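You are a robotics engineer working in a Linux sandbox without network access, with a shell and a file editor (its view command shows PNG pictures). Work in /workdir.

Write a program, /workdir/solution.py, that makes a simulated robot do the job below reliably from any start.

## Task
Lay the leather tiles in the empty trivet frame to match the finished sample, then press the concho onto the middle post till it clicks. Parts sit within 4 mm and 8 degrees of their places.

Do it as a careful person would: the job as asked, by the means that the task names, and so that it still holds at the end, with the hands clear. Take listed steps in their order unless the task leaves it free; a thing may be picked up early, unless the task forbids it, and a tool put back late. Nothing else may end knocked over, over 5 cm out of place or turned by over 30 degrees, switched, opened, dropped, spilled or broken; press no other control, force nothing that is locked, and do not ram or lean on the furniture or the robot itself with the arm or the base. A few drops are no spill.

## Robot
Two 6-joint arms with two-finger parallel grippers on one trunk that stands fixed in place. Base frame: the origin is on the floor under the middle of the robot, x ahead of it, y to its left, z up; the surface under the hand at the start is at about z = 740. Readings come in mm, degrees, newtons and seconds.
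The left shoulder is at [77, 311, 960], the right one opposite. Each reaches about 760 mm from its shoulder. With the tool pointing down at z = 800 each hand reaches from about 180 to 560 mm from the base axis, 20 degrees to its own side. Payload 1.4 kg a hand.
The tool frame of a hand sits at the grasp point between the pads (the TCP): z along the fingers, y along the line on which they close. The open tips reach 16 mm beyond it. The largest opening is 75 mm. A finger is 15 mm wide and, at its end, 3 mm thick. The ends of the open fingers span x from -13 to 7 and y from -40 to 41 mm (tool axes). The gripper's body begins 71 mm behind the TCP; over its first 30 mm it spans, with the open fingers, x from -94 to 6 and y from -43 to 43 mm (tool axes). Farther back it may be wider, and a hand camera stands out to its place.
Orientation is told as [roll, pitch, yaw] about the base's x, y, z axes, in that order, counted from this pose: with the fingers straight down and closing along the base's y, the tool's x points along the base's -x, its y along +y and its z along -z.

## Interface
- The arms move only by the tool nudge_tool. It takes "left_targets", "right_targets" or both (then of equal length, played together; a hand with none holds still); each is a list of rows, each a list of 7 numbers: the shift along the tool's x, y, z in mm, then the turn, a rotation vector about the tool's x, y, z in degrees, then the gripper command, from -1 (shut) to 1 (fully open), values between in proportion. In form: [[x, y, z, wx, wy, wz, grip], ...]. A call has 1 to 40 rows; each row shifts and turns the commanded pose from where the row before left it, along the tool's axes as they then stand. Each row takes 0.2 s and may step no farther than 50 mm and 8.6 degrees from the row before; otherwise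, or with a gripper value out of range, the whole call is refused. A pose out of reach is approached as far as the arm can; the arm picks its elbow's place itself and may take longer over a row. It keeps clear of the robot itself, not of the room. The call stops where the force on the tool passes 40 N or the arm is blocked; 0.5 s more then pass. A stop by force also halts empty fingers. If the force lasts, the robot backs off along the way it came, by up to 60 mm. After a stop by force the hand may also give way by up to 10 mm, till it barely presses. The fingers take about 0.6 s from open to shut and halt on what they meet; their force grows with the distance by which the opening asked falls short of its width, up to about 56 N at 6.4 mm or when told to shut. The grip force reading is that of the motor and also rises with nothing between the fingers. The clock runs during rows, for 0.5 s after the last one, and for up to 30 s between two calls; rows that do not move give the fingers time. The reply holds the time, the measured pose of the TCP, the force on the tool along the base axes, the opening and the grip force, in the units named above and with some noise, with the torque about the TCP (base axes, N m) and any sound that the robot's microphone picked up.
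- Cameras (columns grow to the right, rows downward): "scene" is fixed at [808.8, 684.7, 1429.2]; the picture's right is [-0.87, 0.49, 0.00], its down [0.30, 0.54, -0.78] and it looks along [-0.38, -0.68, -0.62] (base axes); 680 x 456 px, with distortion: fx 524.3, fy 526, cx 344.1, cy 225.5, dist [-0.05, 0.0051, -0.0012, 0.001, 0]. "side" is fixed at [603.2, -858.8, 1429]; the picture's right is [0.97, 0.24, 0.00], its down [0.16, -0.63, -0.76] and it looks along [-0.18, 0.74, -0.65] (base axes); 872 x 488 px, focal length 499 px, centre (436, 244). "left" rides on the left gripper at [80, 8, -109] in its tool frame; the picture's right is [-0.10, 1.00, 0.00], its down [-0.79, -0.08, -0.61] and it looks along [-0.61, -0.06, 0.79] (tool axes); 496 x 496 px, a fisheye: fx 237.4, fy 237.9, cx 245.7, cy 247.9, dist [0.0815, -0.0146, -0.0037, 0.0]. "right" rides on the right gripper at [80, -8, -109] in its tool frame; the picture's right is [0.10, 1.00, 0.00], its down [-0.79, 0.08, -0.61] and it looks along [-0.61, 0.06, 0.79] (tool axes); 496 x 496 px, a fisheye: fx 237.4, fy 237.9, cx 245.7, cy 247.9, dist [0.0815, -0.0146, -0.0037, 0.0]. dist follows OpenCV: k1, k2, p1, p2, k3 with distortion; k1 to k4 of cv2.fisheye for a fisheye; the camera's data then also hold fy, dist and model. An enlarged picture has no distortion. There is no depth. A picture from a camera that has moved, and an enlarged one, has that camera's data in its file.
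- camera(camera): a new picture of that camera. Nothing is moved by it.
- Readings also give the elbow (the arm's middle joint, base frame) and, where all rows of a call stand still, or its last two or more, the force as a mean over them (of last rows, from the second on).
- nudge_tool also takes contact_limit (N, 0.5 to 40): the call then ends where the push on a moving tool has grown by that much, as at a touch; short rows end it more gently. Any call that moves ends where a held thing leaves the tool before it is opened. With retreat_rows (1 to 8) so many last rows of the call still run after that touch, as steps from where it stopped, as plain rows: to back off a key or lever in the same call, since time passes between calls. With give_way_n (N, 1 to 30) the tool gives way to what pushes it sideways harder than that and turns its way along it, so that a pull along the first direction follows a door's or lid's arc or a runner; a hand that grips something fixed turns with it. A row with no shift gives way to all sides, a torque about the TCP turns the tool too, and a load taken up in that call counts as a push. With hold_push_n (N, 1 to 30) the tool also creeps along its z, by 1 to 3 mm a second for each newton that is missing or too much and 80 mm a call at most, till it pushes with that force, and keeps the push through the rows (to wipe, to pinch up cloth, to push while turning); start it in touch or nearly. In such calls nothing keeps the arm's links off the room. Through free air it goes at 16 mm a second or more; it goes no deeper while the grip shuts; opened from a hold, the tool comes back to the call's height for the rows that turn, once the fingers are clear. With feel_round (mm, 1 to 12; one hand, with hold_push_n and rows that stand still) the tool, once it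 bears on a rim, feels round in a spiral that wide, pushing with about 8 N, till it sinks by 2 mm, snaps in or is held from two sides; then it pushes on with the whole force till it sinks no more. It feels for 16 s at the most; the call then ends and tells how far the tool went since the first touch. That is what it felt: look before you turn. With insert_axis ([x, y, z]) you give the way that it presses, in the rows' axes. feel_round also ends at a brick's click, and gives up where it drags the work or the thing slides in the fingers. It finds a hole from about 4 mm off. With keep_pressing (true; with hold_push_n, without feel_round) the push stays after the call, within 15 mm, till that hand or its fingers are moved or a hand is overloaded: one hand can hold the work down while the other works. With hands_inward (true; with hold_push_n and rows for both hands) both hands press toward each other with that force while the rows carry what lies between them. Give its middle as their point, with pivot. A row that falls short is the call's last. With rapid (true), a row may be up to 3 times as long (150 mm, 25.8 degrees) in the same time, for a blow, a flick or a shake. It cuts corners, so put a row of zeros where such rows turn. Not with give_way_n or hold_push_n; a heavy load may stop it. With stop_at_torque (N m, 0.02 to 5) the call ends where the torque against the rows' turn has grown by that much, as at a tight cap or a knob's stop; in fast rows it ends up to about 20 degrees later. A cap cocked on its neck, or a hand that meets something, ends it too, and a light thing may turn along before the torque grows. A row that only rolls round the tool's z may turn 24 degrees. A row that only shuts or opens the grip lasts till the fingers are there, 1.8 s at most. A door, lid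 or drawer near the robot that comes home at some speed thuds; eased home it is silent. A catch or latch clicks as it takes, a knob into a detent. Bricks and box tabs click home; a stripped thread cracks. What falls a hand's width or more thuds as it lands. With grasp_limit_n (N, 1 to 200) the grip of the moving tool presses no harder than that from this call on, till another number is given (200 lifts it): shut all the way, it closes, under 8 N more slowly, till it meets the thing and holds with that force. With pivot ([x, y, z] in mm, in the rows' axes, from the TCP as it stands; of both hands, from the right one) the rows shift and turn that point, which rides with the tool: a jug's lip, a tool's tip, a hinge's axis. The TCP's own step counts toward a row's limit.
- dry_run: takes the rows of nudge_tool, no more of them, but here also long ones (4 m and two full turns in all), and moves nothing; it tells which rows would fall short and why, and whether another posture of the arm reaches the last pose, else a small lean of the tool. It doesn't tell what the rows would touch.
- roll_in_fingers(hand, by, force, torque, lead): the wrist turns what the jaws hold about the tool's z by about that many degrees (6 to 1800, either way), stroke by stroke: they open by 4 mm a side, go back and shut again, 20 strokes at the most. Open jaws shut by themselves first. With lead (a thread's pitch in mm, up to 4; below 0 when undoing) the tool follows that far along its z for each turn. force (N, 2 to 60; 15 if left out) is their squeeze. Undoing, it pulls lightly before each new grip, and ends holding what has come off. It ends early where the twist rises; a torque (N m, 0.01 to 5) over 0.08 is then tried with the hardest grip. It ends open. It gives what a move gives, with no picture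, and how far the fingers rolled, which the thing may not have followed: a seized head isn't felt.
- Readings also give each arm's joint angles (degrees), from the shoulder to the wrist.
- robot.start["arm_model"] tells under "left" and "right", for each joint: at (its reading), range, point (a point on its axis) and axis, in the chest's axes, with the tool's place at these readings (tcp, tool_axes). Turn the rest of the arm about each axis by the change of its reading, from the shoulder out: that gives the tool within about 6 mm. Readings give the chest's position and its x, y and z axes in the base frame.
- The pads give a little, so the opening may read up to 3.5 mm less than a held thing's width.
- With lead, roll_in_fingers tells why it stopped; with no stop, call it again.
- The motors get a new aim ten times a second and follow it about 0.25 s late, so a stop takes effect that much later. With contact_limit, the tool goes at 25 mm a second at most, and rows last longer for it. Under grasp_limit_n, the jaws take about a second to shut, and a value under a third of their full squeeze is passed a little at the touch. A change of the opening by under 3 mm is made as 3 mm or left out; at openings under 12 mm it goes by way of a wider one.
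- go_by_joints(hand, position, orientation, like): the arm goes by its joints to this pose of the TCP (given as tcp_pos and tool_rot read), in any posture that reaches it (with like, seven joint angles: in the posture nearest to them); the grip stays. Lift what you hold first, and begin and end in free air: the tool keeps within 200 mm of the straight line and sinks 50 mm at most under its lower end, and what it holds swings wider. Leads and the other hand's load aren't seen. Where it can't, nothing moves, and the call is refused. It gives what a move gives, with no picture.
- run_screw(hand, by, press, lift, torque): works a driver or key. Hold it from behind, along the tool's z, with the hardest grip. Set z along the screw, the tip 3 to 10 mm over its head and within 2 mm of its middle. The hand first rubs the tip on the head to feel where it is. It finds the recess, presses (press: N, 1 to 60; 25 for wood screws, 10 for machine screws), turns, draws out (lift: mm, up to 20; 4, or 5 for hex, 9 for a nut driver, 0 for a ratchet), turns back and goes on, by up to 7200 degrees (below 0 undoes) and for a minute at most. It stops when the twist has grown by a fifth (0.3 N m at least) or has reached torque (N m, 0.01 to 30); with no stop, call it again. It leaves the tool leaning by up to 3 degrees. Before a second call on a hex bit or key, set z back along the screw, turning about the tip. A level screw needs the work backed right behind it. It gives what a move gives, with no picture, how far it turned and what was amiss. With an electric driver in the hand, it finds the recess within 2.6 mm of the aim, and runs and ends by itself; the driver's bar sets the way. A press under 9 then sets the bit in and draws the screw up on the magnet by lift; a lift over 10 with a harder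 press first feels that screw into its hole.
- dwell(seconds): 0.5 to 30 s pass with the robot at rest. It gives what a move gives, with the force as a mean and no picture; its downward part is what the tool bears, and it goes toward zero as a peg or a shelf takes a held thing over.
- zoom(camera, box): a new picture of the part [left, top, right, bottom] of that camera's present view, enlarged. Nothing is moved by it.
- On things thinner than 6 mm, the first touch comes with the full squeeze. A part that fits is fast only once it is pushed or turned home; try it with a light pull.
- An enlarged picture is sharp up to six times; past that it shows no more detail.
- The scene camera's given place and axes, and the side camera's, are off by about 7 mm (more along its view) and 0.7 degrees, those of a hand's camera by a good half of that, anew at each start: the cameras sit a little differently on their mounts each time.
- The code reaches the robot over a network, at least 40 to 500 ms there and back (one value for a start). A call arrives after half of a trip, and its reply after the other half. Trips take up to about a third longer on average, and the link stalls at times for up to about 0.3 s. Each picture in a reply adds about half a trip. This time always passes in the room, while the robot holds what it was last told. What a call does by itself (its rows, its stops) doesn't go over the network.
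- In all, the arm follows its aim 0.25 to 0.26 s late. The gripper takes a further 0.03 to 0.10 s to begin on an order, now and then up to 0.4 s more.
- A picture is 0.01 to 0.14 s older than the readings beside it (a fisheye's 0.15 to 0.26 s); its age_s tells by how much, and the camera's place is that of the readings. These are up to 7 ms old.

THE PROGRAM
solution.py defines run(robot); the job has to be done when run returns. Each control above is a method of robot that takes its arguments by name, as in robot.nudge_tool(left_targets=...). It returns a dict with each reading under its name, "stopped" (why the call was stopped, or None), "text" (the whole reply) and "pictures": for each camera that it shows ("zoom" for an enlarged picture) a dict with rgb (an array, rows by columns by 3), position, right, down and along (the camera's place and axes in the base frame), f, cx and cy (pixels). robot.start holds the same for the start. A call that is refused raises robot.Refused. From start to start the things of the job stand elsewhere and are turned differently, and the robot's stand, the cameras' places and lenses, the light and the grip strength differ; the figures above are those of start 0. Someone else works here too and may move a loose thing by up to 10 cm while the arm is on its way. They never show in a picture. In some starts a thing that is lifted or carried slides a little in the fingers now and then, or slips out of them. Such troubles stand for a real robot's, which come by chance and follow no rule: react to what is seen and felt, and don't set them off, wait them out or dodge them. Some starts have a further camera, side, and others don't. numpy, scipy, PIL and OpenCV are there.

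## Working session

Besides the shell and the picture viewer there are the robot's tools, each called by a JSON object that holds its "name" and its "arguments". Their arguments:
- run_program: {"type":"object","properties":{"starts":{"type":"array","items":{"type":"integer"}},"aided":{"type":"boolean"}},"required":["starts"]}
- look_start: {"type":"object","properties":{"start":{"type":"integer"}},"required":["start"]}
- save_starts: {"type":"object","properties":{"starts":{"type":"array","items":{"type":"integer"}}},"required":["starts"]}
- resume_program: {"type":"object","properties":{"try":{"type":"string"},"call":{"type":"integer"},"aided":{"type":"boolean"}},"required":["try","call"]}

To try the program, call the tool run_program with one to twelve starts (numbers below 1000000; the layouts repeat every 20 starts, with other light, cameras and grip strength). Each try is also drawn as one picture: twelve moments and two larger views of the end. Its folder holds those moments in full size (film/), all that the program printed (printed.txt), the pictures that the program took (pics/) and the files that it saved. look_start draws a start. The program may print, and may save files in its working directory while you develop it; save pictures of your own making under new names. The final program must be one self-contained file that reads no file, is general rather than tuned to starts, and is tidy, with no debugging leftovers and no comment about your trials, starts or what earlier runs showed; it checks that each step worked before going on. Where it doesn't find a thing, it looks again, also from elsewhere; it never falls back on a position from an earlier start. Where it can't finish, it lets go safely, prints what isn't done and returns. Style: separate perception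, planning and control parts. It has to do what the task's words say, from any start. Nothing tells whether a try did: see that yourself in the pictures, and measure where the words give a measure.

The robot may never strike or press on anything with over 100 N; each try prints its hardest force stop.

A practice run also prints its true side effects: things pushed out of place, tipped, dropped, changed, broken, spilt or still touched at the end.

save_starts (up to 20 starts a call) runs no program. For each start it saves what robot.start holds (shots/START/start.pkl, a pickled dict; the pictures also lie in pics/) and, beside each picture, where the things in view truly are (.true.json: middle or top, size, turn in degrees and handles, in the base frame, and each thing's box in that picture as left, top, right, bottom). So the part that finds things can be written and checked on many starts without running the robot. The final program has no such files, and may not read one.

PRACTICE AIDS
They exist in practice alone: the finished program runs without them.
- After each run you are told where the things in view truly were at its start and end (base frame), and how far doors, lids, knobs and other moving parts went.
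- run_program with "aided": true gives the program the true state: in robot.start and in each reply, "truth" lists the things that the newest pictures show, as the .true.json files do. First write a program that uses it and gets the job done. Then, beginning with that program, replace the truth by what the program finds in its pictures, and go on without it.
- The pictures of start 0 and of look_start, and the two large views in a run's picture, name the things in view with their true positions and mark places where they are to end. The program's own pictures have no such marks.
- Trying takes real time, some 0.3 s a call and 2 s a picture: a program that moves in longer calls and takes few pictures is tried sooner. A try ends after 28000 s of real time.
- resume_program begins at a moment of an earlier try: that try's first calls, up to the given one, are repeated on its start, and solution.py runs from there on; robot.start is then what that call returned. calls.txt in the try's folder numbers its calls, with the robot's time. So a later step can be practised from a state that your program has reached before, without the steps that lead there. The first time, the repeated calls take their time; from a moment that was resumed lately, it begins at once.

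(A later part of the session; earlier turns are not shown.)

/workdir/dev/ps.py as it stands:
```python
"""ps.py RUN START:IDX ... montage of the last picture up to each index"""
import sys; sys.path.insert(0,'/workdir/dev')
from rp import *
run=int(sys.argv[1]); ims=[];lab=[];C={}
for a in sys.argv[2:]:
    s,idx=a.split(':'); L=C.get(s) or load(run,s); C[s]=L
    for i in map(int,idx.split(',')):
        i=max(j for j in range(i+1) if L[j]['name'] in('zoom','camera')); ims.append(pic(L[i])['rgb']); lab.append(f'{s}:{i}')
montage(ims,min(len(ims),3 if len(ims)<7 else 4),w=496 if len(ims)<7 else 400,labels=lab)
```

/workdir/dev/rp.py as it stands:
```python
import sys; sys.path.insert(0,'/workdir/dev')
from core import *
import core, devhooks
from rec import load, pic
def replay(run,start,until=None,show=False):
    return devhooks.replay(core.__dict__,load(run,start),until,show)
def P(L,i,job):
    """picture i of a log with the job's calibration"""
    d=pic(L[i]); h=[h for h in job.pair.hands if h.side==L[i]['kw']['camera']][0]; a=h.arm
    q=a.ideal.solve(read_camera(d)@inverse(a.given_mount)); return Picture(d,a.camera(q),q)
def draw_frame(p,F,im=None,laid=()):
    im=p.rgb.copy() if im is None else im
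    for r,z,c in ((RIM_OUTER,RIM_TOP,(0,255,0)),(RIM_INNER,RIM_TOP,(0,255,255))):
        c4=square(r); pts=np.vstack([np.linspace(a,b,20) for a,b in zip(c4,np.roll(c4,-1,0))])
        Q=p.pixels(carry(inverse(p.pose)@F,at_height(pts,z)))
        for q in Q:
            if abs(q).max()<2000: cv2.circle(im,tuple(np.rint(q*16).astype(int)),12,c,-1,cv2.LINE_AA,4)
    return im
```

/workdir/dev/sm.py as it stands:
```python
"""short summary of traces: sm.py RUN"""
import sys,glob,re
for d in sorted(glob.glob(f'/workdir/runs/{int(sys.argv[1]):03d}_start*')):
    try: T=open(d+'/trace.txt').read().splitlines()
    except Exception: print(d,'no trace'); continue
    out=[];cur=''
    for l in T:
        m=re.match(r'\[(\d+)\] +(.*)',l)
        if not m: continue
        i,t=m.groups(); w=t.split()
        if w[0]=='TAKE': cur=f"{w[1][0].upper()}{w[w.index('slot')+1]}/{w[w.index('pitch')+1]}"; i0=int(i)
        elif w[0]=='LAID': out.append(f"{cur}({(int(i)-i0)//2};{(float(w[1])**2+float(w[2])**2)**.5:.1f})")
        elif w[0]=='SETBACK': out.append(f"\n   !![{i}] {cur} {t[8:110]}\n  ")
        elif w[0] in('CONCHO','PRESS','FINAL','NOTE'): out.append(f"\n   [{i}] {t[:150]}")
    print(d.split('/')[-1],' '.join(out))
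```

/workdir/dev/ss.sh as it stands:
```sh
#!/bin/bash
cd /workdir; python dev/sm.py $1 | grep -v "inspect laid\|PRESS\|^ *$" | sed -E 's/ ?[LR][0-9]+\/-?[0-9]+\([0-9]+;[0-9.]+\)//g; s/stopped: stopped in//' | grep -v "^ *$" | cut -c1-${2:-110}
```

{"name": "run_program", "arguments": {"starts": [101,119,120,121,122,123,124,125,126,127,128,129], "aided": true}}

```text
start 101: the program ran to its end; ended at 1189 s after 626 calls; force stops 0; side effects: none; picture: runs/023_start101/film.png
truly, at the start (base frame, mm): leather diamond tile middle [350.0, 230.0, 754.0], turned -87.0 degrees; leather diamond tile middle [460.0, -181.0, 754.0], turned -157.0 degrees; leather diamond tile middle [439.0, -286.0, 754.0], turned -177.0 degrees; leather diamond tile middle [413.0, 432.0, 754.0], turned 154.0 degrees; leather diamond tile middle [303.0, 380.0, 754.0], turned 146.0 degrees; leather diamond tile middle [532.0, -338.0, 754.0], turned 6.0 degrees; leather diamond tile middle [517.0, 261.0, 754.0], turned -123.0 degrees; leather diamond tile middle [265.0, -255.0, 754.0], turned -84.0 degrees; leather triangle tile middle [418.0, 203.0, 754.0], turned 61.0 degrees; leather triangle tile middle [406.0, 362.0, 754.0], turned -68.0 degrees; leather triangle tile middle [481.0, -111.0, 754.0], turned 100.0 degrees; leather triangle tile middle [354.0, -163.0, 754.0], turned -81.0 degrees; leather square tile middle [603.0, 319.0, 754.0], turned 178.0 degrees; leather square tile middle [265.0, 230.0, 754.0], turned -46.0 degrees; leather square tile middle [265.0, -140.0, 754.0], turned -45.0 degrees; leather square tile middle [340.0, -288.0, 754.0], turned 33.0 degrees
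truly, at the end (base frame, mm): leather diamond tile middle [463.0, 62.0, 762.0], turned -158.0 degrees; leather diamond tile middle [462.0, 30.0, 762.0], turned -22.0 degrees; leather diamond tile middle [440.0, 6.0, 762.0], turned -68.0 degrees; leather diamond tile middle [440.0, 84.0, 762.0], turned -113.0 degrees; leather diamond tile middle [408.0, 84.0, 762.0], turned 112.0 degrees; leather diamond tile middle [409.0, 7.0, 762.0], turned 67.0 degrees; leather diamond tile middle [387.0, 30.0, 762.0], turned 22.0 degrees; leather diamond tile middle [386.0, 61.0, 762.0], turned 157.0 degrees; leather triangle tile middle [487.0, 45.0, 762.0], turned 0.0 degrees; leather triangle tile middle [363.0, 46.0, 762.0], turned -180.0 degrees; leather triangle tile middle [425.0, 107.0, 762.0], turned 90.0 degrees; leather triangle tile middle [424.0, -16.0, 762.0], turned -90.0 degrees; leather square tile middle [478.0, 99.0, 762.0], turned 135.0 degrees; leather square tile middle [371.0, 99.0, 762.0], turned -45.0 degrees; leather square tile middle [371.0, -8.0, 762.0], turned -45.0 degrees; leather square tile middle [479.0, -9.0, 762.0], turned -45.0 degrees
Done.
calls 627 real 1053 s

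start 119: the program ran to its end; ended at 1204 s after 680 calls; force stops 0; side effects: none; picture: runs/023_start119/film.png
truly, at the start (base frame, mm): leather diamond tile middle [308.0, 340.0, 754.0], turned 69.0 degrees; leather diamond tile middle [323.0, -343.0, 754.0], turned -86.0 degrees; leather diamond tile middle [566.0, -397.0, 754.0], turned -154.0 degrees; leather diamond tile middle [510.0, 113.0, 754.0], turned 45.0 degrees; leather diamond tile middle [433.0, 329.0, 754.0], turned 168.0 degrees; leather diamond tile middle [520.0, -240.0, 754.0], turned -83.0 degrees; leather diamond tile middle [602.0, 109.0, 754.0], turned -86.0 degrees; leather diamond tile middle [265.0, -355.0, 754.0], turned -84.0 degrees; leather triangle tile middle [350.0, 162.0, 754.0], turned 89.0 degrees; leather triangle tile middle [616.0, 241.0, 754.0], turned -17.0 degrees; leather triangle tile middle [453.0, -234.0, 754.0], turned -34.0 degrees; leather triangle tile middle [357.0, -440.0, 754.0], turned 13.0 degrees; leather square tile middle [546.0, 207.0, 754.0], turned -99.0 degrees; leather square tile middle [265.0, 130.0, 754.0], turned -46.0 degrees; leather square tile middle [265.0, -240.0, 754.0], turned -45.0 degrees; leather square tile middle [440.0, -348.0, 754.0], turned 174.0 degrees
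truly, at the end (base frame, mm): leather diamond tile middle [408.0, -17.0, 762.0], turned -68.0 degrees; leather diamond tile middle [387.0, -40.0, 762.0], turned 158.0 degrees; leather diamond tile middle [465.0, -39.0, 762.0], turned -157.0 degrees; leather diamond tile middle [440.0, -19.0, 762.0], turned -110.0 degrees; leather diamond tile middle [387.0, -70.0, 762.0], turned -157.0 degrees; leather diamond tile middle [409.0, -93.0, 762.0], turned 68.0 degrees; leather diamond tile middle [440.0, -92.0, 762.0], turned -67.0 degrees; leather diamond tile middle [463.0, -71.0, 762.0], turned 157.0 degrees; leather triangle tile middle [487.0, -55.0, 762.0], turned 0.0 degrees; leather triangle tile middle [424.0, 7.0, 762.0], turned 90.0 degrees; leather triangle tile middle [425.0, -116.0, 762.0], turned -90.0 degrees; leather triangle tile middle [363.0, -55.0, 762.0], turned 180.0 degrees; leather square tile middle [480.0, -1.0, 762.0], turned -135.0 degrees; leather square tile middle [370.0, -2.0, 762.0], turned -45.0 degrees; leather square tile middle [479.0, -110.0, 762.0], turned -45.0 degrees; leather square tile middle [371.0, -109.0, 762.0], turned 135.0 degrees
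Done.
calls 681 real 1113 s

start 120: the program ran to its end; ended at 1013 s after 659 calls; force stops 0; side effects: none; picture: runs/023_start120/film.png
truly, at the start (base frame, mm): leather diamond tile middle [299.0, 48.0, 754.0], turned -132.0 degrees; leather diamond tile middle [350.0, -290.0, 754.0], turned -82.0 degrees; leather diamond tile middle [429.0, -285.0, 754.0], turned -84.0 degrees; leather diamond tile middle [534.0, 151.0, 754.0], turned -3.0 degrees; leather diamond tile middle [309.0, 293.0, 754.0], turned -63.0 degrees; leather diamond tile middle [572.0, -478.0, 754.0], turned 152.0 degrees; leather diamond tile middle [613.0, 82.0, 754.0], turned 78.0 degrees; leather diamond tile middle [321.0, -504.0, 754.0], turned -59.0 degrees; leather triangle tile middle [345.0, 195.0, 754.0], turned 6.0 degrees; leather triangle tile middle [481.0, 58.0, 754.0], turned 14.0 degrees; leather triangle tile middle [282.0, -196.0, 754.0], turned 170.0 degrees; leather triangle tile middle [512.0, -360.0, 754.0], turned -19.0 degrees; leather square tile middle [575.0, 250.0, 754.0], turned -27.0 degrees; leather square tile middle [429.0, 237.0, 754.0], turned 80.0 degrees; leather square tile middle [265.0, -290.0, 754.0], turned -45.0 degrees; leather square tile middle [350.0, -405.0, 754.0], turned -44.0 degrees
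truly, at the end (base frame, mm): leather diamond tile middle [440.0, -142.0, 762.0], turned 113.0 degrees; leather diamond tile middle [441.0, -68.0, 762.0], turned 68.0 degrees; leather diamond tile middle [464.0, -89.0, 762.0], turned -158.0 degrees; leather diamond tile middle [387.0, -89.0, 762.0], turned -23.0 degrees; leather diamond tile middle [386.0, -120.0, 762.0], turned 22.0 degrees; leather diamond tile middle [463.0, -121.0, 762.0], turned 157.0 degrees; leather diamond tile middle [409.0, -67.0, 762.0], turned 113.0 degrees; leather diamond tile middle [409.0, -143.0, 762.0], turned 67.0 degrees; leather triangle tile middle [425.0, -44.0, 762.0], turned 90.0 degrees; leather triangle tile middle [486.0, -105.0, 762.0], turned 0.0 degrees; leather triangle tile middle [363.0, -105.0, 762.0], turned 180.0 degrees; leather triangle tile middle [425.0, -166.0, 762.0], turned -90.0 degrees; leather square tile middle [478.0, -51.0, 762.0], turned -45.0 degrees; leather square tile middle [371.0, -51.0, 762.0], turned 45.0 degrees; leather square tile middle [371.0, -159.0, 762.0], turned -45.0 degrees; leather square tile middle [480.0, -158.0, 762.0], turned 45.0 degrees
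Done.
calls 660 real 1037 s

start 121: the program ran to its end; ended at 1241 s after 601 calls; force stops 0; side effects: none; picture: runs/023_start121/film.png
truly, at the start (base frame, mm): leather diamond tile middle [350.0, 230.0, 754.0], turned -87.0 degrees; leather diamond tile middle [460.0, -181.0, 754.0], turned -157.0 degrees; leather diamond tile middle [439.0, -286.0, 754.0], turned -177.0 degrees; leather diamond tile middle [413.0, 432.0, 754.0], turned 154.0 degrees; leather diamond tile middle [303.0, 380.0, 754.0], turned 146.0 degrees; leather diamond tile middle [532.0, -338.0, 754.0], turned 6.0 degrees; leather diamond tile middle [517.0, 261.0, 754.0], turned -123.0 degrees; leather diamond tile middle [265.0, -255.0, 754.0], turned -84.0 degrees; leather triangle tile middle [418.0, 203.0, 754.0], turned 61.0 degrees; leather triangle tile middle [406.0, 362.0, 754.0], turned -68.0 degrees; leather triangle tile middle [481.0, -111.0, 754.0], turned 100.0 degrees; leather triangle tile middle [354.0, -163.0, 754.0], turned -81.0 degrees; leather square tile middle [603.0, 319.0, 754.0], turned 178.0 degrees; leather square tile middle [265.0, 230.0, 754.0], turned -46.0 degrees; leather square tile middle [265.0, -140.0, 754.0], turned -45.0 degrees; leather square tile middle [340.0, -288.0, 754.0], turned 33.0 degrees
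truly, at the end (base frame, mm): leather diamond tile middle [387.0, 29.0, 762.0], turned 22.0 degrees; leather diamond tile middle [410.0, 8.0, 762.0], turned -112.0 degrees; leather diamond tile middle [441.0, 8.0, 762.0], turned -68.0 degrees; leather diamond tile middle [441.0, 84.0, 762.0], turned -113.0 degrees; leather diamond tile middle [408.0, 83.0, 762.0], turned 113.0 degrees; leather diamond tile middle [463.0, 30.0, 762.0], turned -23.0 degrees; leather diamond tile middle [462.0, 61.0, 762.0], turned -158.0 degrees; leather diamond tile middle [386.0, 61.0, 762.0], turned 157.0 degrees; leather triangle tile middle [487.0, 44.0, 762.0], turned 0.0 degrees; leather triangle tile middle [363.0, 46.0, 762.0], turned 180.0 degrees; leather triangle tile middle [424.0, 105.0, 762.0], turned 91.0 degrees; leather triangle tile middle [424.0, -16.0, 762.0], turned -90.0 degrees; leather square tile middle [479.0, 99.0, 762.0], turned 135.0 degrees; leather square tile middle [370.0, 99.0, 762.0], turned -45.0 degrees; leather square tile middle [371.0, -8.0, 762.0], turned -45.0 degrees; leather square tile middle [479.0, -8.0, 762.0], turned -44.0 degrees
Done.
calls 602 real 1042 s

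start 122: the program ran to its end; ended at 1010 s after 690 calls; force stops 0; side effects: none; picture: runs/023_start122/film.png
truly, at the start (base frame, mm): leather diamond tile middle [547.0, 226.0, 754.0], turned -61.0 degrees; leather diamond tile middle [542.0, -444.0, 754.0], turned 94.0 degrees; leather diamond tile middle [416.0, -248.0, 754.0], turned -61.0 degrees; leather diamond tile middle [434.0, 301.0, 754.0], turned -5.0 degrees; leather diamond tile middle [265.0, 245.0, 754.0], turned -94.0 degrees; leather diamond tile middle [509.0, -291.0, 754.0], turned -50.0 degrees; leather diamond tile middle [546.0, 340.0, 754.0], turned 14.0 degrees; leather diamond tile middle [385.0, -450.0, 754.0], turned 91.0 degrees; leather triangle tile middle [471.0, 234.0, 754.0], turned -42.0 degrees; leather triangle tile middle [317.0, 333.0, 754.0], turned 34.0 degrees; leather triangle tile middle [324.0, -439.0, 754.0], turned -82.0 degrees; leather triangle tile middle [435.0, -336.0, 754.0], turned 10.0 degrees; leather square tile middle [438.0, 113.0, 754.0], turned 11.0 degrees; leather square tile middle [340.0, 171.0, 754.0], turned 134.0 degrees; leather square tile middle [265.0, -240.0, 754.0], turned -45.0 degrees; leather square tile middle [350.0, -343.0, 754.0], turned -67.0 degrees
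truly, at the end (base frame, mm): leather diamond tile middle [440.0, -93.0, 762.0], turned -67.0 degrees; leather diamond tile middle [388.0, -39.0, 762.0], turned 158.0 degrees; leather diamond tile middle [463.0, -40.0, 762.0], turned 23.0 degrees; leather diamond tile middle [442.0, -16.0, 762.0], turned -113.0 degrees; leather diamond tile middle [388.0, -71.0, 762.0], turned 23.0 degrees; leather diamond tile middle [463.0, -71.0, 762.0], turned -23.0 degrees; leather diamond tile middle [409.0, -16.0, 762.0], turned -67.0 degrees; leather diamond tile middle [409.0, -93.0, 762.0], turned -112.0 degrees; leather triangle tile middle [363.0, -55.0, 762.0], turned -179.0 degrees; leather triangle tile middle [424.0, 7.0, 762.0], turned 90.0 degrees; leather triangle tile middle [486.0, -55.0, 762.0], turned 0.0 degrees; leather triangle tile middle [426.0, -117.0, 762.0], turned -90.0 degrees; leather square tile middle [480.0, -2.0, 762.0], turned -46.0 degrees; leather square tile middle [371.0, -1.0, 762.0], turned 135.0 degrees; leather square tile middle [480.0, -109.0, 762.0], turned -45.0 degrees; leather square tile middle [371.0, -109.0, 762.0], turned 45.0 degrees
Done.
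calls 691 real 1089 s

start 123: the program ran to its end; ended at 944 s after 622 calls; force stops 0; side effects: none; picture: runs/023_start123/film.png
truly, at the start (base frame, mm): leather diamond tile middle [391.0, 373.0, 754.0], turned 147.0 degrees; leather diamond tile middle [300.0, -237.0, 754.0], turned 46.0 degrees; leather diamond tile middle [299.0, -152.0, 754.0], turned 175.0 degrees; leather diamond tile middle [487.0, 160.0, 754.0], turned 45.0 degrees; leather diamond tile middle [238.0, 307.0, 754.0], turned 105.0 degrees; leather diamond tile middle [441.0, -237.0, 754.0], turned 86.0 degrees; leather diamond tile middle [376.0, 141.0, 754.0], turned -52.0 degrees; leather diamond tile middle [215.0, -305.0, 754.0], turned -84.0 degrees; leather triangle tile middle [371.0, 283.0, 754.0], turned -99.0 degrees; leather triangle tile middle [469.0, 252.0, 754.0], turned 82.0 degrees; leather triangle tile middle [363.0, -389.0, 754.0], turned -164.0 degrees; leather triangle tile middle [450.0, -359.0, 754.0], turned -29.0 degrees; leather square tile middle [536.0, 362.0, 754.0], turned 14.0 degrees; leather square tile middle [275.0, 152.0, 754.0], turned 47.0 degrees; leather square tile middle [445.0, -147.0, 754.0], turned -179.0 degrees; leather square tile middle [290.0, -355.0, 754.0], turned -77.0 degrees
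truly, at the end (base frame, mm): leather diamond tile middle [416.0, 11.0, 762.0], turned -157.0 degrees; leather diamond tile middle [413.0, -21.0, 762.0], turned -23.0 degrees; leather diamond tile middle [391.0, -43.0, 762.0], turned -68.0 degrees; leather diamond tile middle [391.0, 33.0, 762.0], turned -112.0 degrees; leather diamond tile middle [360.0, 32.0, 762.0], turned -68.0 degrees; leather diamond tile middle [337.0, 11.0, 762.0], turned 157.0 degrees; leather diamond tile middle [337.0, -22.0, 762.0], turned -158.0 degrees; leather diamond tile middle [359.0, -44.0, 762.0], turned 67.0 degrees; leather triangle tile middle [314.0, -5.0, 762.0], turned 179.0 degrees; leather triangle tile middle [374.0, 57.0, 762.0], turned 90.0 degrees; leather triangle tile middle [374.0, -67.0, 762.0], turned -90.0 degrees; leather triangle tile middle [437.0, -6.0, 762.0], turned 0.0 degrees; leather square tile middle [320.0, 49.0, 762.0], turned -135.0 degrees; leather square tile middle [430.0, 48.0, 762.0], turned 45.0 degrees; leather square tile middle [430.0, -59.0, 762.0], turned -45.0 degrees; leather square tile middle [321.0, -60.0, 762.0], turned -135.0 degrees
Done.
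calls 623 real 1017 s

start 124: the program ran to its end; ended at 1274 s after 687 calls; force stops 0; side effects: none; picture: runs/023_start124/film.png
truly, at the start (base frame, mm): leather diamond tile middle [547.0, 75.0, 754.0], turned 13.0 degrees; leather diamond tile middle [300.0, -290.0, 754.0], turned -82.0 degrees; leather diamond tile middle [397.0, -348.0, 754.0], turned 127.0 degrees; leather diamond tile middle [459.0, 245.0, 754.0], turned 42.0 degrees; leather diamond tile middle [269.0, 181.0, 754.0], turned 7.0 degrees; leather diamond tile middle [470.0, -290.0, 754.0], turned -83.0 degrees; leather diamond tile middle [470.0, 80.0, 754.0], turned -100.0 degrees; leather diamond tile middle [215.0, -405.0, 754.0], turned -84.0 degrees; leather triangle tile middle [314.0, 263.0, 754.0], turned 37.0 degrees; leather triangle tile middle [236.0, -28.0, 754.0], turned -28.0 degrees; leather triangle tile middle [403.0, -241.0, 754.0], turned 121.0 degrees; leather triangle tile middle [460.0, -458.0, 754.0], turned -104.0 degrees; leather square tile middle [312.0, 56.0, 754.0], turned 68.0 degrees; leather square tile middle [215.0, 80.0, 754.0], turned -46.0 degrees; leather square tile middle [215.0, -290.0, 754.0], turned -45.0 degrees; leather square tile middle [310.0, -477.0, 754.0], turned -20.0 degrees
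truly, at the end (base frame, mm): leather diamond tile middle [359.0, -68.0, 762.0], turned -67.0 degrees; leather diamond tile middle [338.0, -90.0, 762.0], turned -23.0 degrees; leather diamond tile middle [390.0, -143.0, 762.0], turned -68.0 degrees; leather diamond tile middle [391.0, -67.0, 762.0], turned 67.0 degrees; leather diamond tile middle [414.0, -89.0, 762.0], turned -157.0 degrees; leather diamond tile middle [412.0, -121.0, 762.0], turned -22.0 degrees; leather diamond tile middle [337.0, -121.0, 762.0], turned 23.0 degrees; leather diamond tile middle [359.0, -143.0, 762.0], turned 68.0 degrees; leather triangle tile middle [375.0, -44.0, 762.0], turned 91.0 degrees; leather triangle tile middle [376.0, -168.0, 762.0], turned -90.0 degrees; leather triangle tile middle [313.0, -106.0, 762.0], turned 180.0 degrees; leather triangle tile middle [436.0, -105.0, 762.0], turned 0.0 degrees; leather square tile middle [321.0, -51.0, 762.0], turned 45.0 degrees; leather square tile middle [429.0, -159.0, 762.0], turned 45.0 degrees; leather square tile middle [320.0, -159.0, 762.0], turned 46.0 degrees; leather square tile middle [429.0, -51.0, 762.0], turned 135.0 degrees
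Done.
calls 688 real 1127 s

start 125: the program ran to its end; ended at 959 s after 646 calls; force stops 0; side effects: none; picture: runs/023_start125/film.png
truly, at the start (base frame, mm): leather diamond tile middle [400.0, 80.0, 754.0], turned -87.0 degrees; leather diamond tile middle [403.0, -252.0, 754.0], turned -75.0 degrees; leather diamond tile middle [480.0, -260.0, 754.0], turned -87.0 degrees; leather diamond tile middle [461.0, 164.0, 754.0], turned -154.0 degrees; leather diamond tile middle [449.0, 287.0, 754.0], turned -51.0 degrees; leather diamond tile middle [556.0, -261.0, 754.0], turned 67.0 degrees; leather diamond tile middle [378.0, 289.0, 754.0], turned 82.0 degrees; leather diamond tile middle [424.0, -498.0, 754.0], turned -92.0 degrees; leather triangle tile middle [356.0, 178.0, 754.0], turned -32.0 degrees; leather triangle tile middle [542.0, 273.0, 754.0], turned 93.0 degrees; leather triangle tile middle [508.0, -499.0, 754.0], turned -157.0 degrees; leather triangle tile middle [637.0, -461.0, 754.0], turned -79.0 degrees; leather square tile middle [648.0, 250.0, 754.0], turned -19.0 degrees; leather square tile middle [315.0, 80.0, 754.0], turned -46.0 degrees; leather square tile middle [315.0, -290.0, 754.0], turned -45.0 degrees; leather square tile middle [421.0, -383.0, 754.0], turned -126.0 degrees
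truly, at the end (base frame, mm): leather diamond tile middle [513.0, -89.0, 762.0], turned -158.0 degrees; leather diamond tile middle [491.0, -66.0, 762.0], turned 68.0 degrees; leather diamond tile middle [490.0, -144.0, 762.0], turned -67.0 degrees; leather diamond tile middle [438.0, -88.0, 762.0], turned 158.0 degrees; leather diamond tile middle [460.0, -66.0, 762.0], turned -67.0 degrees; leather diamond tile middle [459.0, -144.0, 762.0], turned -112.0 degrees; leather diamond tile middle [438.0, -119.0, 762.0], turned 23.0 degrees; leather diamond tile middle [513.0, -121.0, 762.0], turned -23.0 degrees; leather triangle tile middle [414.0, -104.0, 762.0], turned 179.0 degrees; leather triangle tile middle [476.0, -43.0, 762.0], turned 90.0 degrees; leather triangle tile middle [475.0, -167.0, 762.0], turned -90.0 degrees; leather triangle tile middle [537.0, -104.0, 762.0], turned 0.0 degrees; leather square tile middle [529.0, -51.0, 762.0], turned -45.0 degrees; leather square tile middle [530.0, -159.0, 762.0], turned -135.0 degrees; leather square tile middle [420.0, -50.0, 762.0], turned -45.0 degrees; leather square tile middle [421.0, -160.0, 762.0], turned 45.0 degrees
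Done.
calls 647 real 1061 s

start 126: the program ran to its end; ended at 908 s after 605 calls; force stops 0; side effects: none; picture: runs/023_start126/film.png
truly, at the start (base frame, mm): leather diamond tile middle [588.0, 238.0, 754.0], turned 120.0 degrees; leather diamond tile middle [535.0, -427.0, 754.0], turned 166.0 degrees; leather diamond tile middle [429.0, -452.0, 754.0], turned 80.0 degrees; leather diamond tile middle [339.0, 327.0, 754.0], turned 21.0 degrees; leather diamond tile middle [363.0, 167.0, 754.0], turned -12.0 degrees; leather diamond tile middle [365.0, -247.0, 754.0], turned -113.0 degrees; leather diamond tile middle [473.0, 140.0, 754.0], turned -29.0 degrees; leather diamond tile middle [265.0, -355.0, 754.0], turned -84.0 degrees; leather triangle tile middle [530.0, 340.0, 754.0], turned 97.0 degrees; leather triangle tile middle [503.0, 253.0, 754.0], turned -113.0 degrees; leather triangle tile middle [516.0, -197.0, 754.0], turned -101.0 degrees; leather triangle tile middle [459.0, -267.0, 754.0], turned 28.0 degrees; leather square tile middle [607.0, 121.0, 754.0], turned -67.0 degrees; leather square tile middle [265.0, 130.0, 754.0], turned -46.0 degrees; leather square tile middle [265.0, -240.0, 754.0], turned -45.0 degrees; leather square tile middle [415.0, -358.0, 754.0], turned -144.0 degrees
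truly, at the end (base frame, mm): leather diamond tile middle [440.0, -92.0, 762.0], turned 113.0 degrees; leather diamond tile middle [409.0, -93.0, 762.0], turned -113.0 degrees; leather diamond tile middle [464.0, -40.0, 762.0], turned 22.0 degrees; leather diamond tile middle [441.0, -17.0, 762.0], turned -112.0 degrees; leather diamond tile middle [388.0, -71.0, 762.0], turned 23.0 degrees; leather diamond tile middle [387.0, -39.0, 762.0], turned 157.0 degrees; leather diamond tile middle [408.0, -16.0, 762.0], turned -68.0 degrees; leather diamond tile middle [463.0, -71.0, 762.0], turned 157.0 degrees; leather triangle tile middle [425.0, 5.0, 762.0], turned 90.0 degrees; leather triangle tile middle [364.0, -54.0, 762.0], turned -180.0 degrees; leather triangle tile middle [487.0, -54.0, 762.0], turned 0.0 degrees; leather triangle tile middle [425.0, -116.0, 762.0], turned -91.0 degrees; leather square tile middle [479.0, -2.0, 762.0], turned -44.0 degrees; leather square tile middle [370.0, -1.0, 762.0], turned -45.0 degrees; leather square tile middle [480.0, -109.0, 762.0], turned -45.0 degrees; leather square tile middle [371.0, -109.0, 762.0], turned -135.0 degrees
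Done.
calls 606 real 973 s

start 127: the program ran to its end; ended at 872 s after 563 calls; force stops 0; side effects: none; picture: runs/023_start127/film.png
truly, at the start (base frame, mm): leather diamond tile middle [447.0, 280.0, 754.0], turned 2.0 degrees; leather diamond tile middle [513.0, -456.0, 754.0], turned 33.0 degrees; leather diamond tile middle [439.0, -380.0, 754.0], turned -8.0 degrees; leather diamond tile middle [480.0, 79.0, 754.0], turned -176.0 degrees; leather diamond tile middle [296.0, 279.0, 754.0], turned -25.0 degrees; leather diamond tile middle [470.0, -290.0, 754.0], turned -83.0 degrees; leather diamond tile middle [560.0, 69.0, 754.0], turned 93.0 degrees; leather diamond tile middle [215.0, -405.0, 754.0], turned -84.0 degrees; leather triangle tile middle [260.0, 206.0, 754.0], turned -171.0 degrees; leather triangle tile middle [422.0, 206.0, 754.0], turned 42.0 degrees; leather triangle tile middle [397.0, -254.0, 754.0], turned 133.0 degrees; leather triangle tile middle [387.0, -493.0, 754.0], turned 7.0 degrees; leather square tile middle [546.0, 245.0, 754.0], turned 147.0 degrees; leather square tile middle [325.0, 71.0, 754.0], turned -98.0 degrees; leather square tile middle [215.0, -290.0, 754.0], turned -45.0 degrees; leather square tile middle [290.0, -454.0, 754.0], turned -145.0 degrees
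truly, at the end (base frame, mm): leather diamond tile middle [359.0, -67.0, 762.0], turned -67.0 degrees; leather diamond tile middle [413.0, -121.0, 762.0], turned -22.0 degrees; leather diamond tile middle [414.0, -89.0, 762.0], turned 22.0 degrees; leather diamond tile middle [336.0, -89.0, 762.0], turned 158.0 degrees; leather diamond tile middle [337.0, -120.0, 762.0], turned 23.0 degrees; leather diamond tile middle [391.0, -68.0, 762.0], turned 67.0 degrees; leather diamond tile middle [390.0, -143.0, 762.0], turned 113.0 degrees; leather diamond tile middle [358.0, -142.0, 762.0], turned 67.0 degrees; leather triangle tile middle [375.0, -166.0, 762.0], turned -90.0 degrees; leather triangle tile middle [374.0, -43.0, 762.0], turned 90.0 degrees; leather triangle tile middle [313.0, -105.0, 762.0], turned -180.0 degrees; leather triangle tile middle [437.0, -105.0, 762.0], turned 0.0 degrees; leather square tile middle [321.0, -50.0, 762.0], turned 45.0 degrees; leather square tile middle [429.0, -51.0, 762.0], turned -135.0 degrees; leather square tile middle [320.0, -158.0, 762.0], turned 45.0 degrees; leather square tile middle [430.0, -158.0, 762.0], turned 45.0 degrees
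Done.
calls 564 real 932 s

start 128: the program ran to its end; ended at 988 s after 656 calls; force stops 0; side effects: none; picture: runs/023_start128/film.png
truly, at the start (base frame, mm): leather diamond tile middle [378.0, 201.0, 754.0], turned -24.0 degrees; leather diamond tile middle [374.0, -103.0, 754.0], turned -75.0 degrees; leather diamond tile middle [592.0, -314.0, 754.0], turned 87.0 degrees; leather diamond tile middle [424.0, 312.0, 754.0], turned 95.0 degrees; leather diamond tile middle [338.0, 429.0, 754.0], turned 149.0 degrees; leather diamond tile middle [282.0, -25.0, 754.0], turned -84.0 degrees; leather diamond tile middle [477.0, 210.0, 754.0], turned -147.0 degrees; leather diamond tile middle [265.0, -255.0, 754.0], turned -84.0 degrees; leather triangle tile middle [481.0, 406.0, 754.0], turned -2.0 degrees; leather triangle tile middle [580.0, 195.0, 754.0], turned 3.0 degrees; leather triangle tile middle [499.0, -116.0, 754.0], turned -30.0 degrees; leather triangle tile middle [493.0, -336.0, 754.0], turned -51.0 degrees; leather square tile middle [572.0, 337.0, 754.0], turned -136.0 degrees; leather square tile middle [265.0, 230.0, 754.0], turned -46.0 degrees; leather square tile middle [265.0, -140.0, 754.0], turned -45.0 degrees; leather square tile middle [431.0, -216.0, 754.0], turned -32.0 degrees
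truly, at the end (base frame, mm): leather diamond tile middle [464.0, 61.0, 762.0], turned 22.0 degrees; leather diamond tile middle [407.0, 5.0, 762.0], turned 68.0 degrees; leather diamond tile middle [441.0, 9.0, 762.0], turned 111.0 degrees; leather diamond tile middle [441.0, 84.0, 762.0], turned 67.0 degrees; leather diamond tile middle [410.0, 84.0, 762.0], turned 113.0 degrees; leather diamond tile middle [464.0, 30.0, 762.0], turned -24.0 degrees; leather diamond tile middle [388.0, 30.0, 762.0], turned -157.0 degrees; leather diamond tile middle [388.0, 61.0, 762.0], turned 158.0 degrees; leather triangle tile middle [425.0, 107.0, 762.0], turned 90.0 degrees; leather triangle tile middle [363.0, 47.0, 762.0], turned 179.0 degrees; leather triangle tile middle [487.0, 46.0, 762.0], turned 0.0 degrees; leather triangle tile middle [424.0, -17.0, 762.0], turned -91.0 degrees; leather square tile middle [371.0, 99.0, 762.0], turned -135.0 degrees; leather square tile middle [480.0, 99.0, 762.0], turned -45.0 degrees; leather square tile middle [370.0, -9.0, 762.0], turned -45.0 degrees; leather square tile middle [479.0, -9.0, 762.0], turned 45.0 degrees
Done.
calls 657 real 1085 s

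start 129: the program ran to its end; ended at 1065 s after 667 calls; force stops 0; side effects: none; picture: runs/023_start129/film.png
truly, at the start (base frame, mm): leather diamond tile middle [288.0, 213.0, 754.0], turned -97.0 degrees; leather diamond tile middle [350.0, -190.0, 754.0], turned -82.0 degrees; leather diamond tile middle [476.0, -367.0, 754.0], turned -49.0 degrees; leather diamond tile middle [502.0, 260.0, 754.0], turned 102.0 degrees; leather diamond tile middle [469.0, 391.0, 754.0], turned -27.0 degrees; leather diamond tile middle [520.0, -190.0, 754.0], turned -83.0 degrees; leather diamond tile middle [614.0, 167.0, 754.0], turned 177.0 degrees; leather diamond tile middle [265.0, -305.0, 754.0], turned -84.0 degrees; leather triangle tile middle [395.0, 300.0, 754.0], turned -88.0 degrees; leather triangle tile middle [502.0, 129.0, 754.0], turned 77.0 degrees; leather triangle tile middle [361.0, -401.0, 754.0], turned 126.0 degrees; leather triangle tile middle [405.0, -184.0, 754.0], turned -8.0 degrees; leather square tile middle [588.0, 335.0, 754.0], turned -175.0 degrees; leather square tile middle [358.0, 378.0, 754.0], turned -42.0 degrees; leather square tile middle [265.0, -190.0, 754.0], turned -45.0 degrees; leather square tile middle [363.0, -302.0, 754.0], turned 84.0 degrees
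truly, at the end (base frame, mm): leather diamond tile middle [387.0, -21.0, 762.0], turned 22.0 degrees; leather diamond tile middle [464.0, -20.0, 762.0], turned -23.0 degrees; leather diamond tile middle [441.0, -44.0, 762.0], turned -68.0 degrees; leather diamond tile middle [441.0, 34.0, 762.0], turned 68.0 degrees; leather diamond tile middle [463.0, 12.0, 762.0], turned -157.0 degrees; leather diamond tile middle [409.0, -43.0, 762.0], turned 67.0 degrees; leather diamond tile middle [410.0, 32.0, 762.0], turned 113.0 degrees; leather diamond tile middle [388.0, 11.0, 762.0], turned 157.0 degrees; leather triangle tile middle [364.0, -4.0, 762.0], turned 179.0 degrees; leather triangle tile middle [487.0, -3.0, 762.0], turned 1.0 degrees; leather triangle tile middle [425.0, 56.0, 762.0], turned 90.0 degrees; leather triangle tile middle [424.0, -67.0, 762.0], turned -90.0 degrees; leather square tile middle [479.0, 50.0, 762.0], turned 135.0 degrees; leather square tile middle [371.0, 48.0, 762.0], turned 135.0 degrees; leather square tile middle [480.0, -59.0, 762.0], turned -45.0 degrees; leather square tile middle [370.0, -59.0, 762.0], turned -135.0 degrees
Done.
calls 668 real 1044 s
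```

```bash
cd /workdir; dev/ss.sh 23 | cut -c1-140; python dev/fin.py 23
```

```text
023_start101 
   !![558] LC/0 the concho is not where it was
023_start119 
   !![433] R10/0 the square is not where it should be
   !![433] R10/0 the square has moved
023_start120 
   !![133] R1/20 the diamond is not where it should be
   !![463] R11/0 the right hand  row 24 (right hand): the held thing left the tool; the commanded po
023_start121 
   !![235] R5/10 the diamond is not where it should be
   !![235] R5/10 the diamond has moved
   !![541] LC/0 the concho is not where it was
023_start122 
   !![113] L0/20 the frame is not where it was
023_start123 
   !![194] R3/0 the right hand  row 8 (right hand): the held thing left the tool; the commanded pos
   !![228] L4/0 the diamond is not where it should be
   !![228] L4/0 the diamond has moved
023_start124 
   !![122] L0/20 the frame is not where it was
023_start125 
023_start126 
023_start127 
023_start128 
   !![174] R3/0 the diamond is not where it should be
   !![174] R3/0 the diamond has moved
023_start129 
   !![107] L0/20 the frame is not where it was
   !![130] L0/30 the frame is not where it was
   !![154] L0/20 the frame is not where it was
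023_start101 star [2.6 3.9] end 16 ['s1.4', 'd1.7'] deg 0.5 z 0.0
023_start119 star [1.4 2.6] end 16 ['d1.7', 'd2.6'] deg 2.5 z 0.0
023_start120 star [1.7 1.8] end 16 ['s1.5', 'd1.7'] deg 0.5 z 0.0
023_start121 star [1.4 1.8] end 16 ['d1.7', 't2.0'] deg 1.0 z 0.0
023_start122 star [2.5 3.5] end 16 ['d1.4', 's1.5'] deg 1.0 z 0.0
023_start123 star [1.7 3.6] end 16 ['d1.7', 'd2.6'] deg 1.0 z 0.0
023_start124 star [1.8 3.1] end 16 ['t1.6', 'd1.7'] deg 1.0 z 0.0
023_start125 star [2.  3.1] end 16 ['d1.8', 'd2.4'] deg 1.0 z 0.0
023_start126 star [1.8 2. ] end 16 ['d1.7', 't1.7'] deg 1.0 z 0.0
023_start127 star [1.8 2. ] end 16 ['s1.5', 'd1.8'] deg 0.5 z 0.0
023_start128 star [1.8 4.7] end 16 ['d2.4', 'd2.6'] deg 1.5 z 0.0
023_start129 star [1.2 1.4] end 16 ['d1.7', 't2.1'] deg 1.0 z 0.0
```

```bash
cd /workdir && for s in 122 124 129; do grep -B3 -A1 "frame is not where" runs/023_start$s/trace.txt | cut -c1-150; done; for s in 101 121; do grep -B4 -A8 "concho is not where" runs/023_start$s/trace.txt | cut -c1-150; done; python dev/ps.py 23 122:113 124:122 129:107,130 101:557,558 121:540,541
```

```text
[109]   frame 427.4 -53.8 768.6 d -0.0 1.5 0.5 0.1 -0.0 0.1 [32 91  0 44] 0
[111]   frame 426.8 -54.8 768.7 d -0.6 -1.0 0.0 0.0 -0.0 -0.1 [25 75  0 39] 0
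[111]  steer z 14.0 miss 0.4 0.7 -0.0 -0.3 0.1 0.4 lag 0.7 0.8 -0.6 aim-read 0.9 1.0 -0.6 F -0 1 0
[113] SETBACK the frame is not where it was
[118]   pinch 6.5
[118]  steer z 14.0 miss 1.6 0.4 -0.8 -0.1 -0.0 0.2 lag 0.7 -0.7 -2.1 aim-read 0.3 -1.2 -1.9 F -1 1 -0
[120]   frame 375.1 -106.0 768.8 d -1.1 -1.1 0.5 -0.0 -0.0 -0.3 [24 81  0 36] 0
[120]  steer z 14.0 miss 1.3 1.6 -2.0 -0.2 0.1 0.4 lag 0.9 -1.1 -1.2 aim-read 1.0 -1.3 -0.5 F 0 0 -0
[122] SETBACK the frame is not where it was
[127]   pinch 5.7
[103]   tile 601.5 166.1 760.8 tilt 0.5 q 0.93 d -0.0 0.3 -0.0 -0.1 -0.1 0.0 tips 0.6 -0.5 -3.6
[104]   held w 29.8 of 30.6 F 16.7
[107]   hold change -1.1 0.3 -2.9 -0.1 0.4 0.1
[107] SETBACK the frame is not where it was
[112]   pinch 1.0
--
[126]   tile 601.6 163.7 759.7 tilt 0.2 q 0.93 d -0.1 -0.3 -0.2 0.1 -0.0 -0.1 tips -0.2 0.6 -3.8
[127]   held w 29.8 of 30.6 F 17.1
[130]   hold change 0.4 -0.3 -2.9 0.2 2.2 0.3
[130] SETBACK the frame is not where it was
[136]   pinch 0.8
--
[150]   tile 604.4 162.3 761.3 tilt 0.4 q 0.93 d 0.6 -0.1 0.5 0.1 -0.1 -0.1 tips 0.4 -1.3 -2.6
[151]   held w 29.8 of 30.6 F 16.4
[154]   hold change -0.3 0.0 1.1 -0.2 -0.1 -0.0
[154] SETBACK the frame is not where it was
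[159]   pinch 4.0
[551] NOTE inspect laid 16 worst 1.3 mm 0.3 deg loose 0 strays []
[551] TAKE left concho  265 45 763 pitch 0 slot C cost 3
[555]   concho 264.9 44.3 762.3 tilt 0.1 q 0.93 d 4.7 1.6 -0.5 -0.3 -0.5 0.0
[555]   tile 264.9 44.3 762.3 tilt 0.1 q 0.93 d 0.7 -0.4 -0.5 -0.3 -0.5 0.0 tips 0.1 0.2 22.5
[558] SETBACK the concho is not where it was
[564]   found concho 266.3 44.9 762.5
[564]   found concho 266.3 44.9 762.5
[564]   found concho 266.3 44.9 762.5
[564]   found concho 266.3 44.9 762.5
[564] TAKE right concho  266 45 762 pitch 0 slot C cost 4
[569]   concho 265.3 43.0 761.9 tilt 0.2 q 0.99 d -1.9 1.0 -0.6 -0.5 1.0 0.0
[569]   tile 265.3 43.0 761.9 tilt 0.2 q 0.94 d -1.9 1.0 -0.6 -0.5 1.0 0.0 tips 2.8 -0.8 23.8
[572]   concho 265.1 43.1 761.8 tilt 0.2 q 0.98 d 0.0 0.2 -0.1 -0.2 -0.2 -0.0
[535]   concho 265.9 44.2 762.3 tilt 0.1 q 0.97 d 3.9 3.0 -0.3 0.2 -1.0 -0.0
[535]   tile 265.9 44.2 762.3 tilt 0.1 q 0.92 d 0.9 0.0 -0.3 0.2 -1.0 -0.0 tips 0.1 0.2 21.9
[538]   concho 266.3 43.9 762.0 tilt 0.1 q 0.91 d 5.3 1.4 -0.2 -0.0 -0.1 0.0
[538]   tile 266.3 43.9 762.0 tilt 0.1 q 0.92 d 0.3 0.4 -0.2 -0.0 -0.1 0.0 tips -0.5 -1.1 4.9
[541] SETBACK the concho is not where it was
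[547]   found concho 266.6 43.8 762.6
[547]   found concho 266.6 43.8 762.6
[547]   found concho 266.6 43.8 762.6
[547]   found concho 266.6 43.8 762.6
[547] TAKE right concho  267 44 763 pitch 0 slot C cost 4
[552]   concho 265.6 43.6 762.2 tilt 0.3 q 0.98 d 3.8 -2.0 -0.4 -0.7 0.7 0.0
[552]   tile 265.6 43.6 762.2 tilt 0.3 q 0.93 d -0.2 1.0 -0.4 -0.7 0.7 0.0 tips -0.1 1.4 21.8
[555]   concho 265.3 43.7 762.2 tilt 0.9 q 0.98 d 4.2 -0.7 0.0 0.2 0.8 -0.0
```

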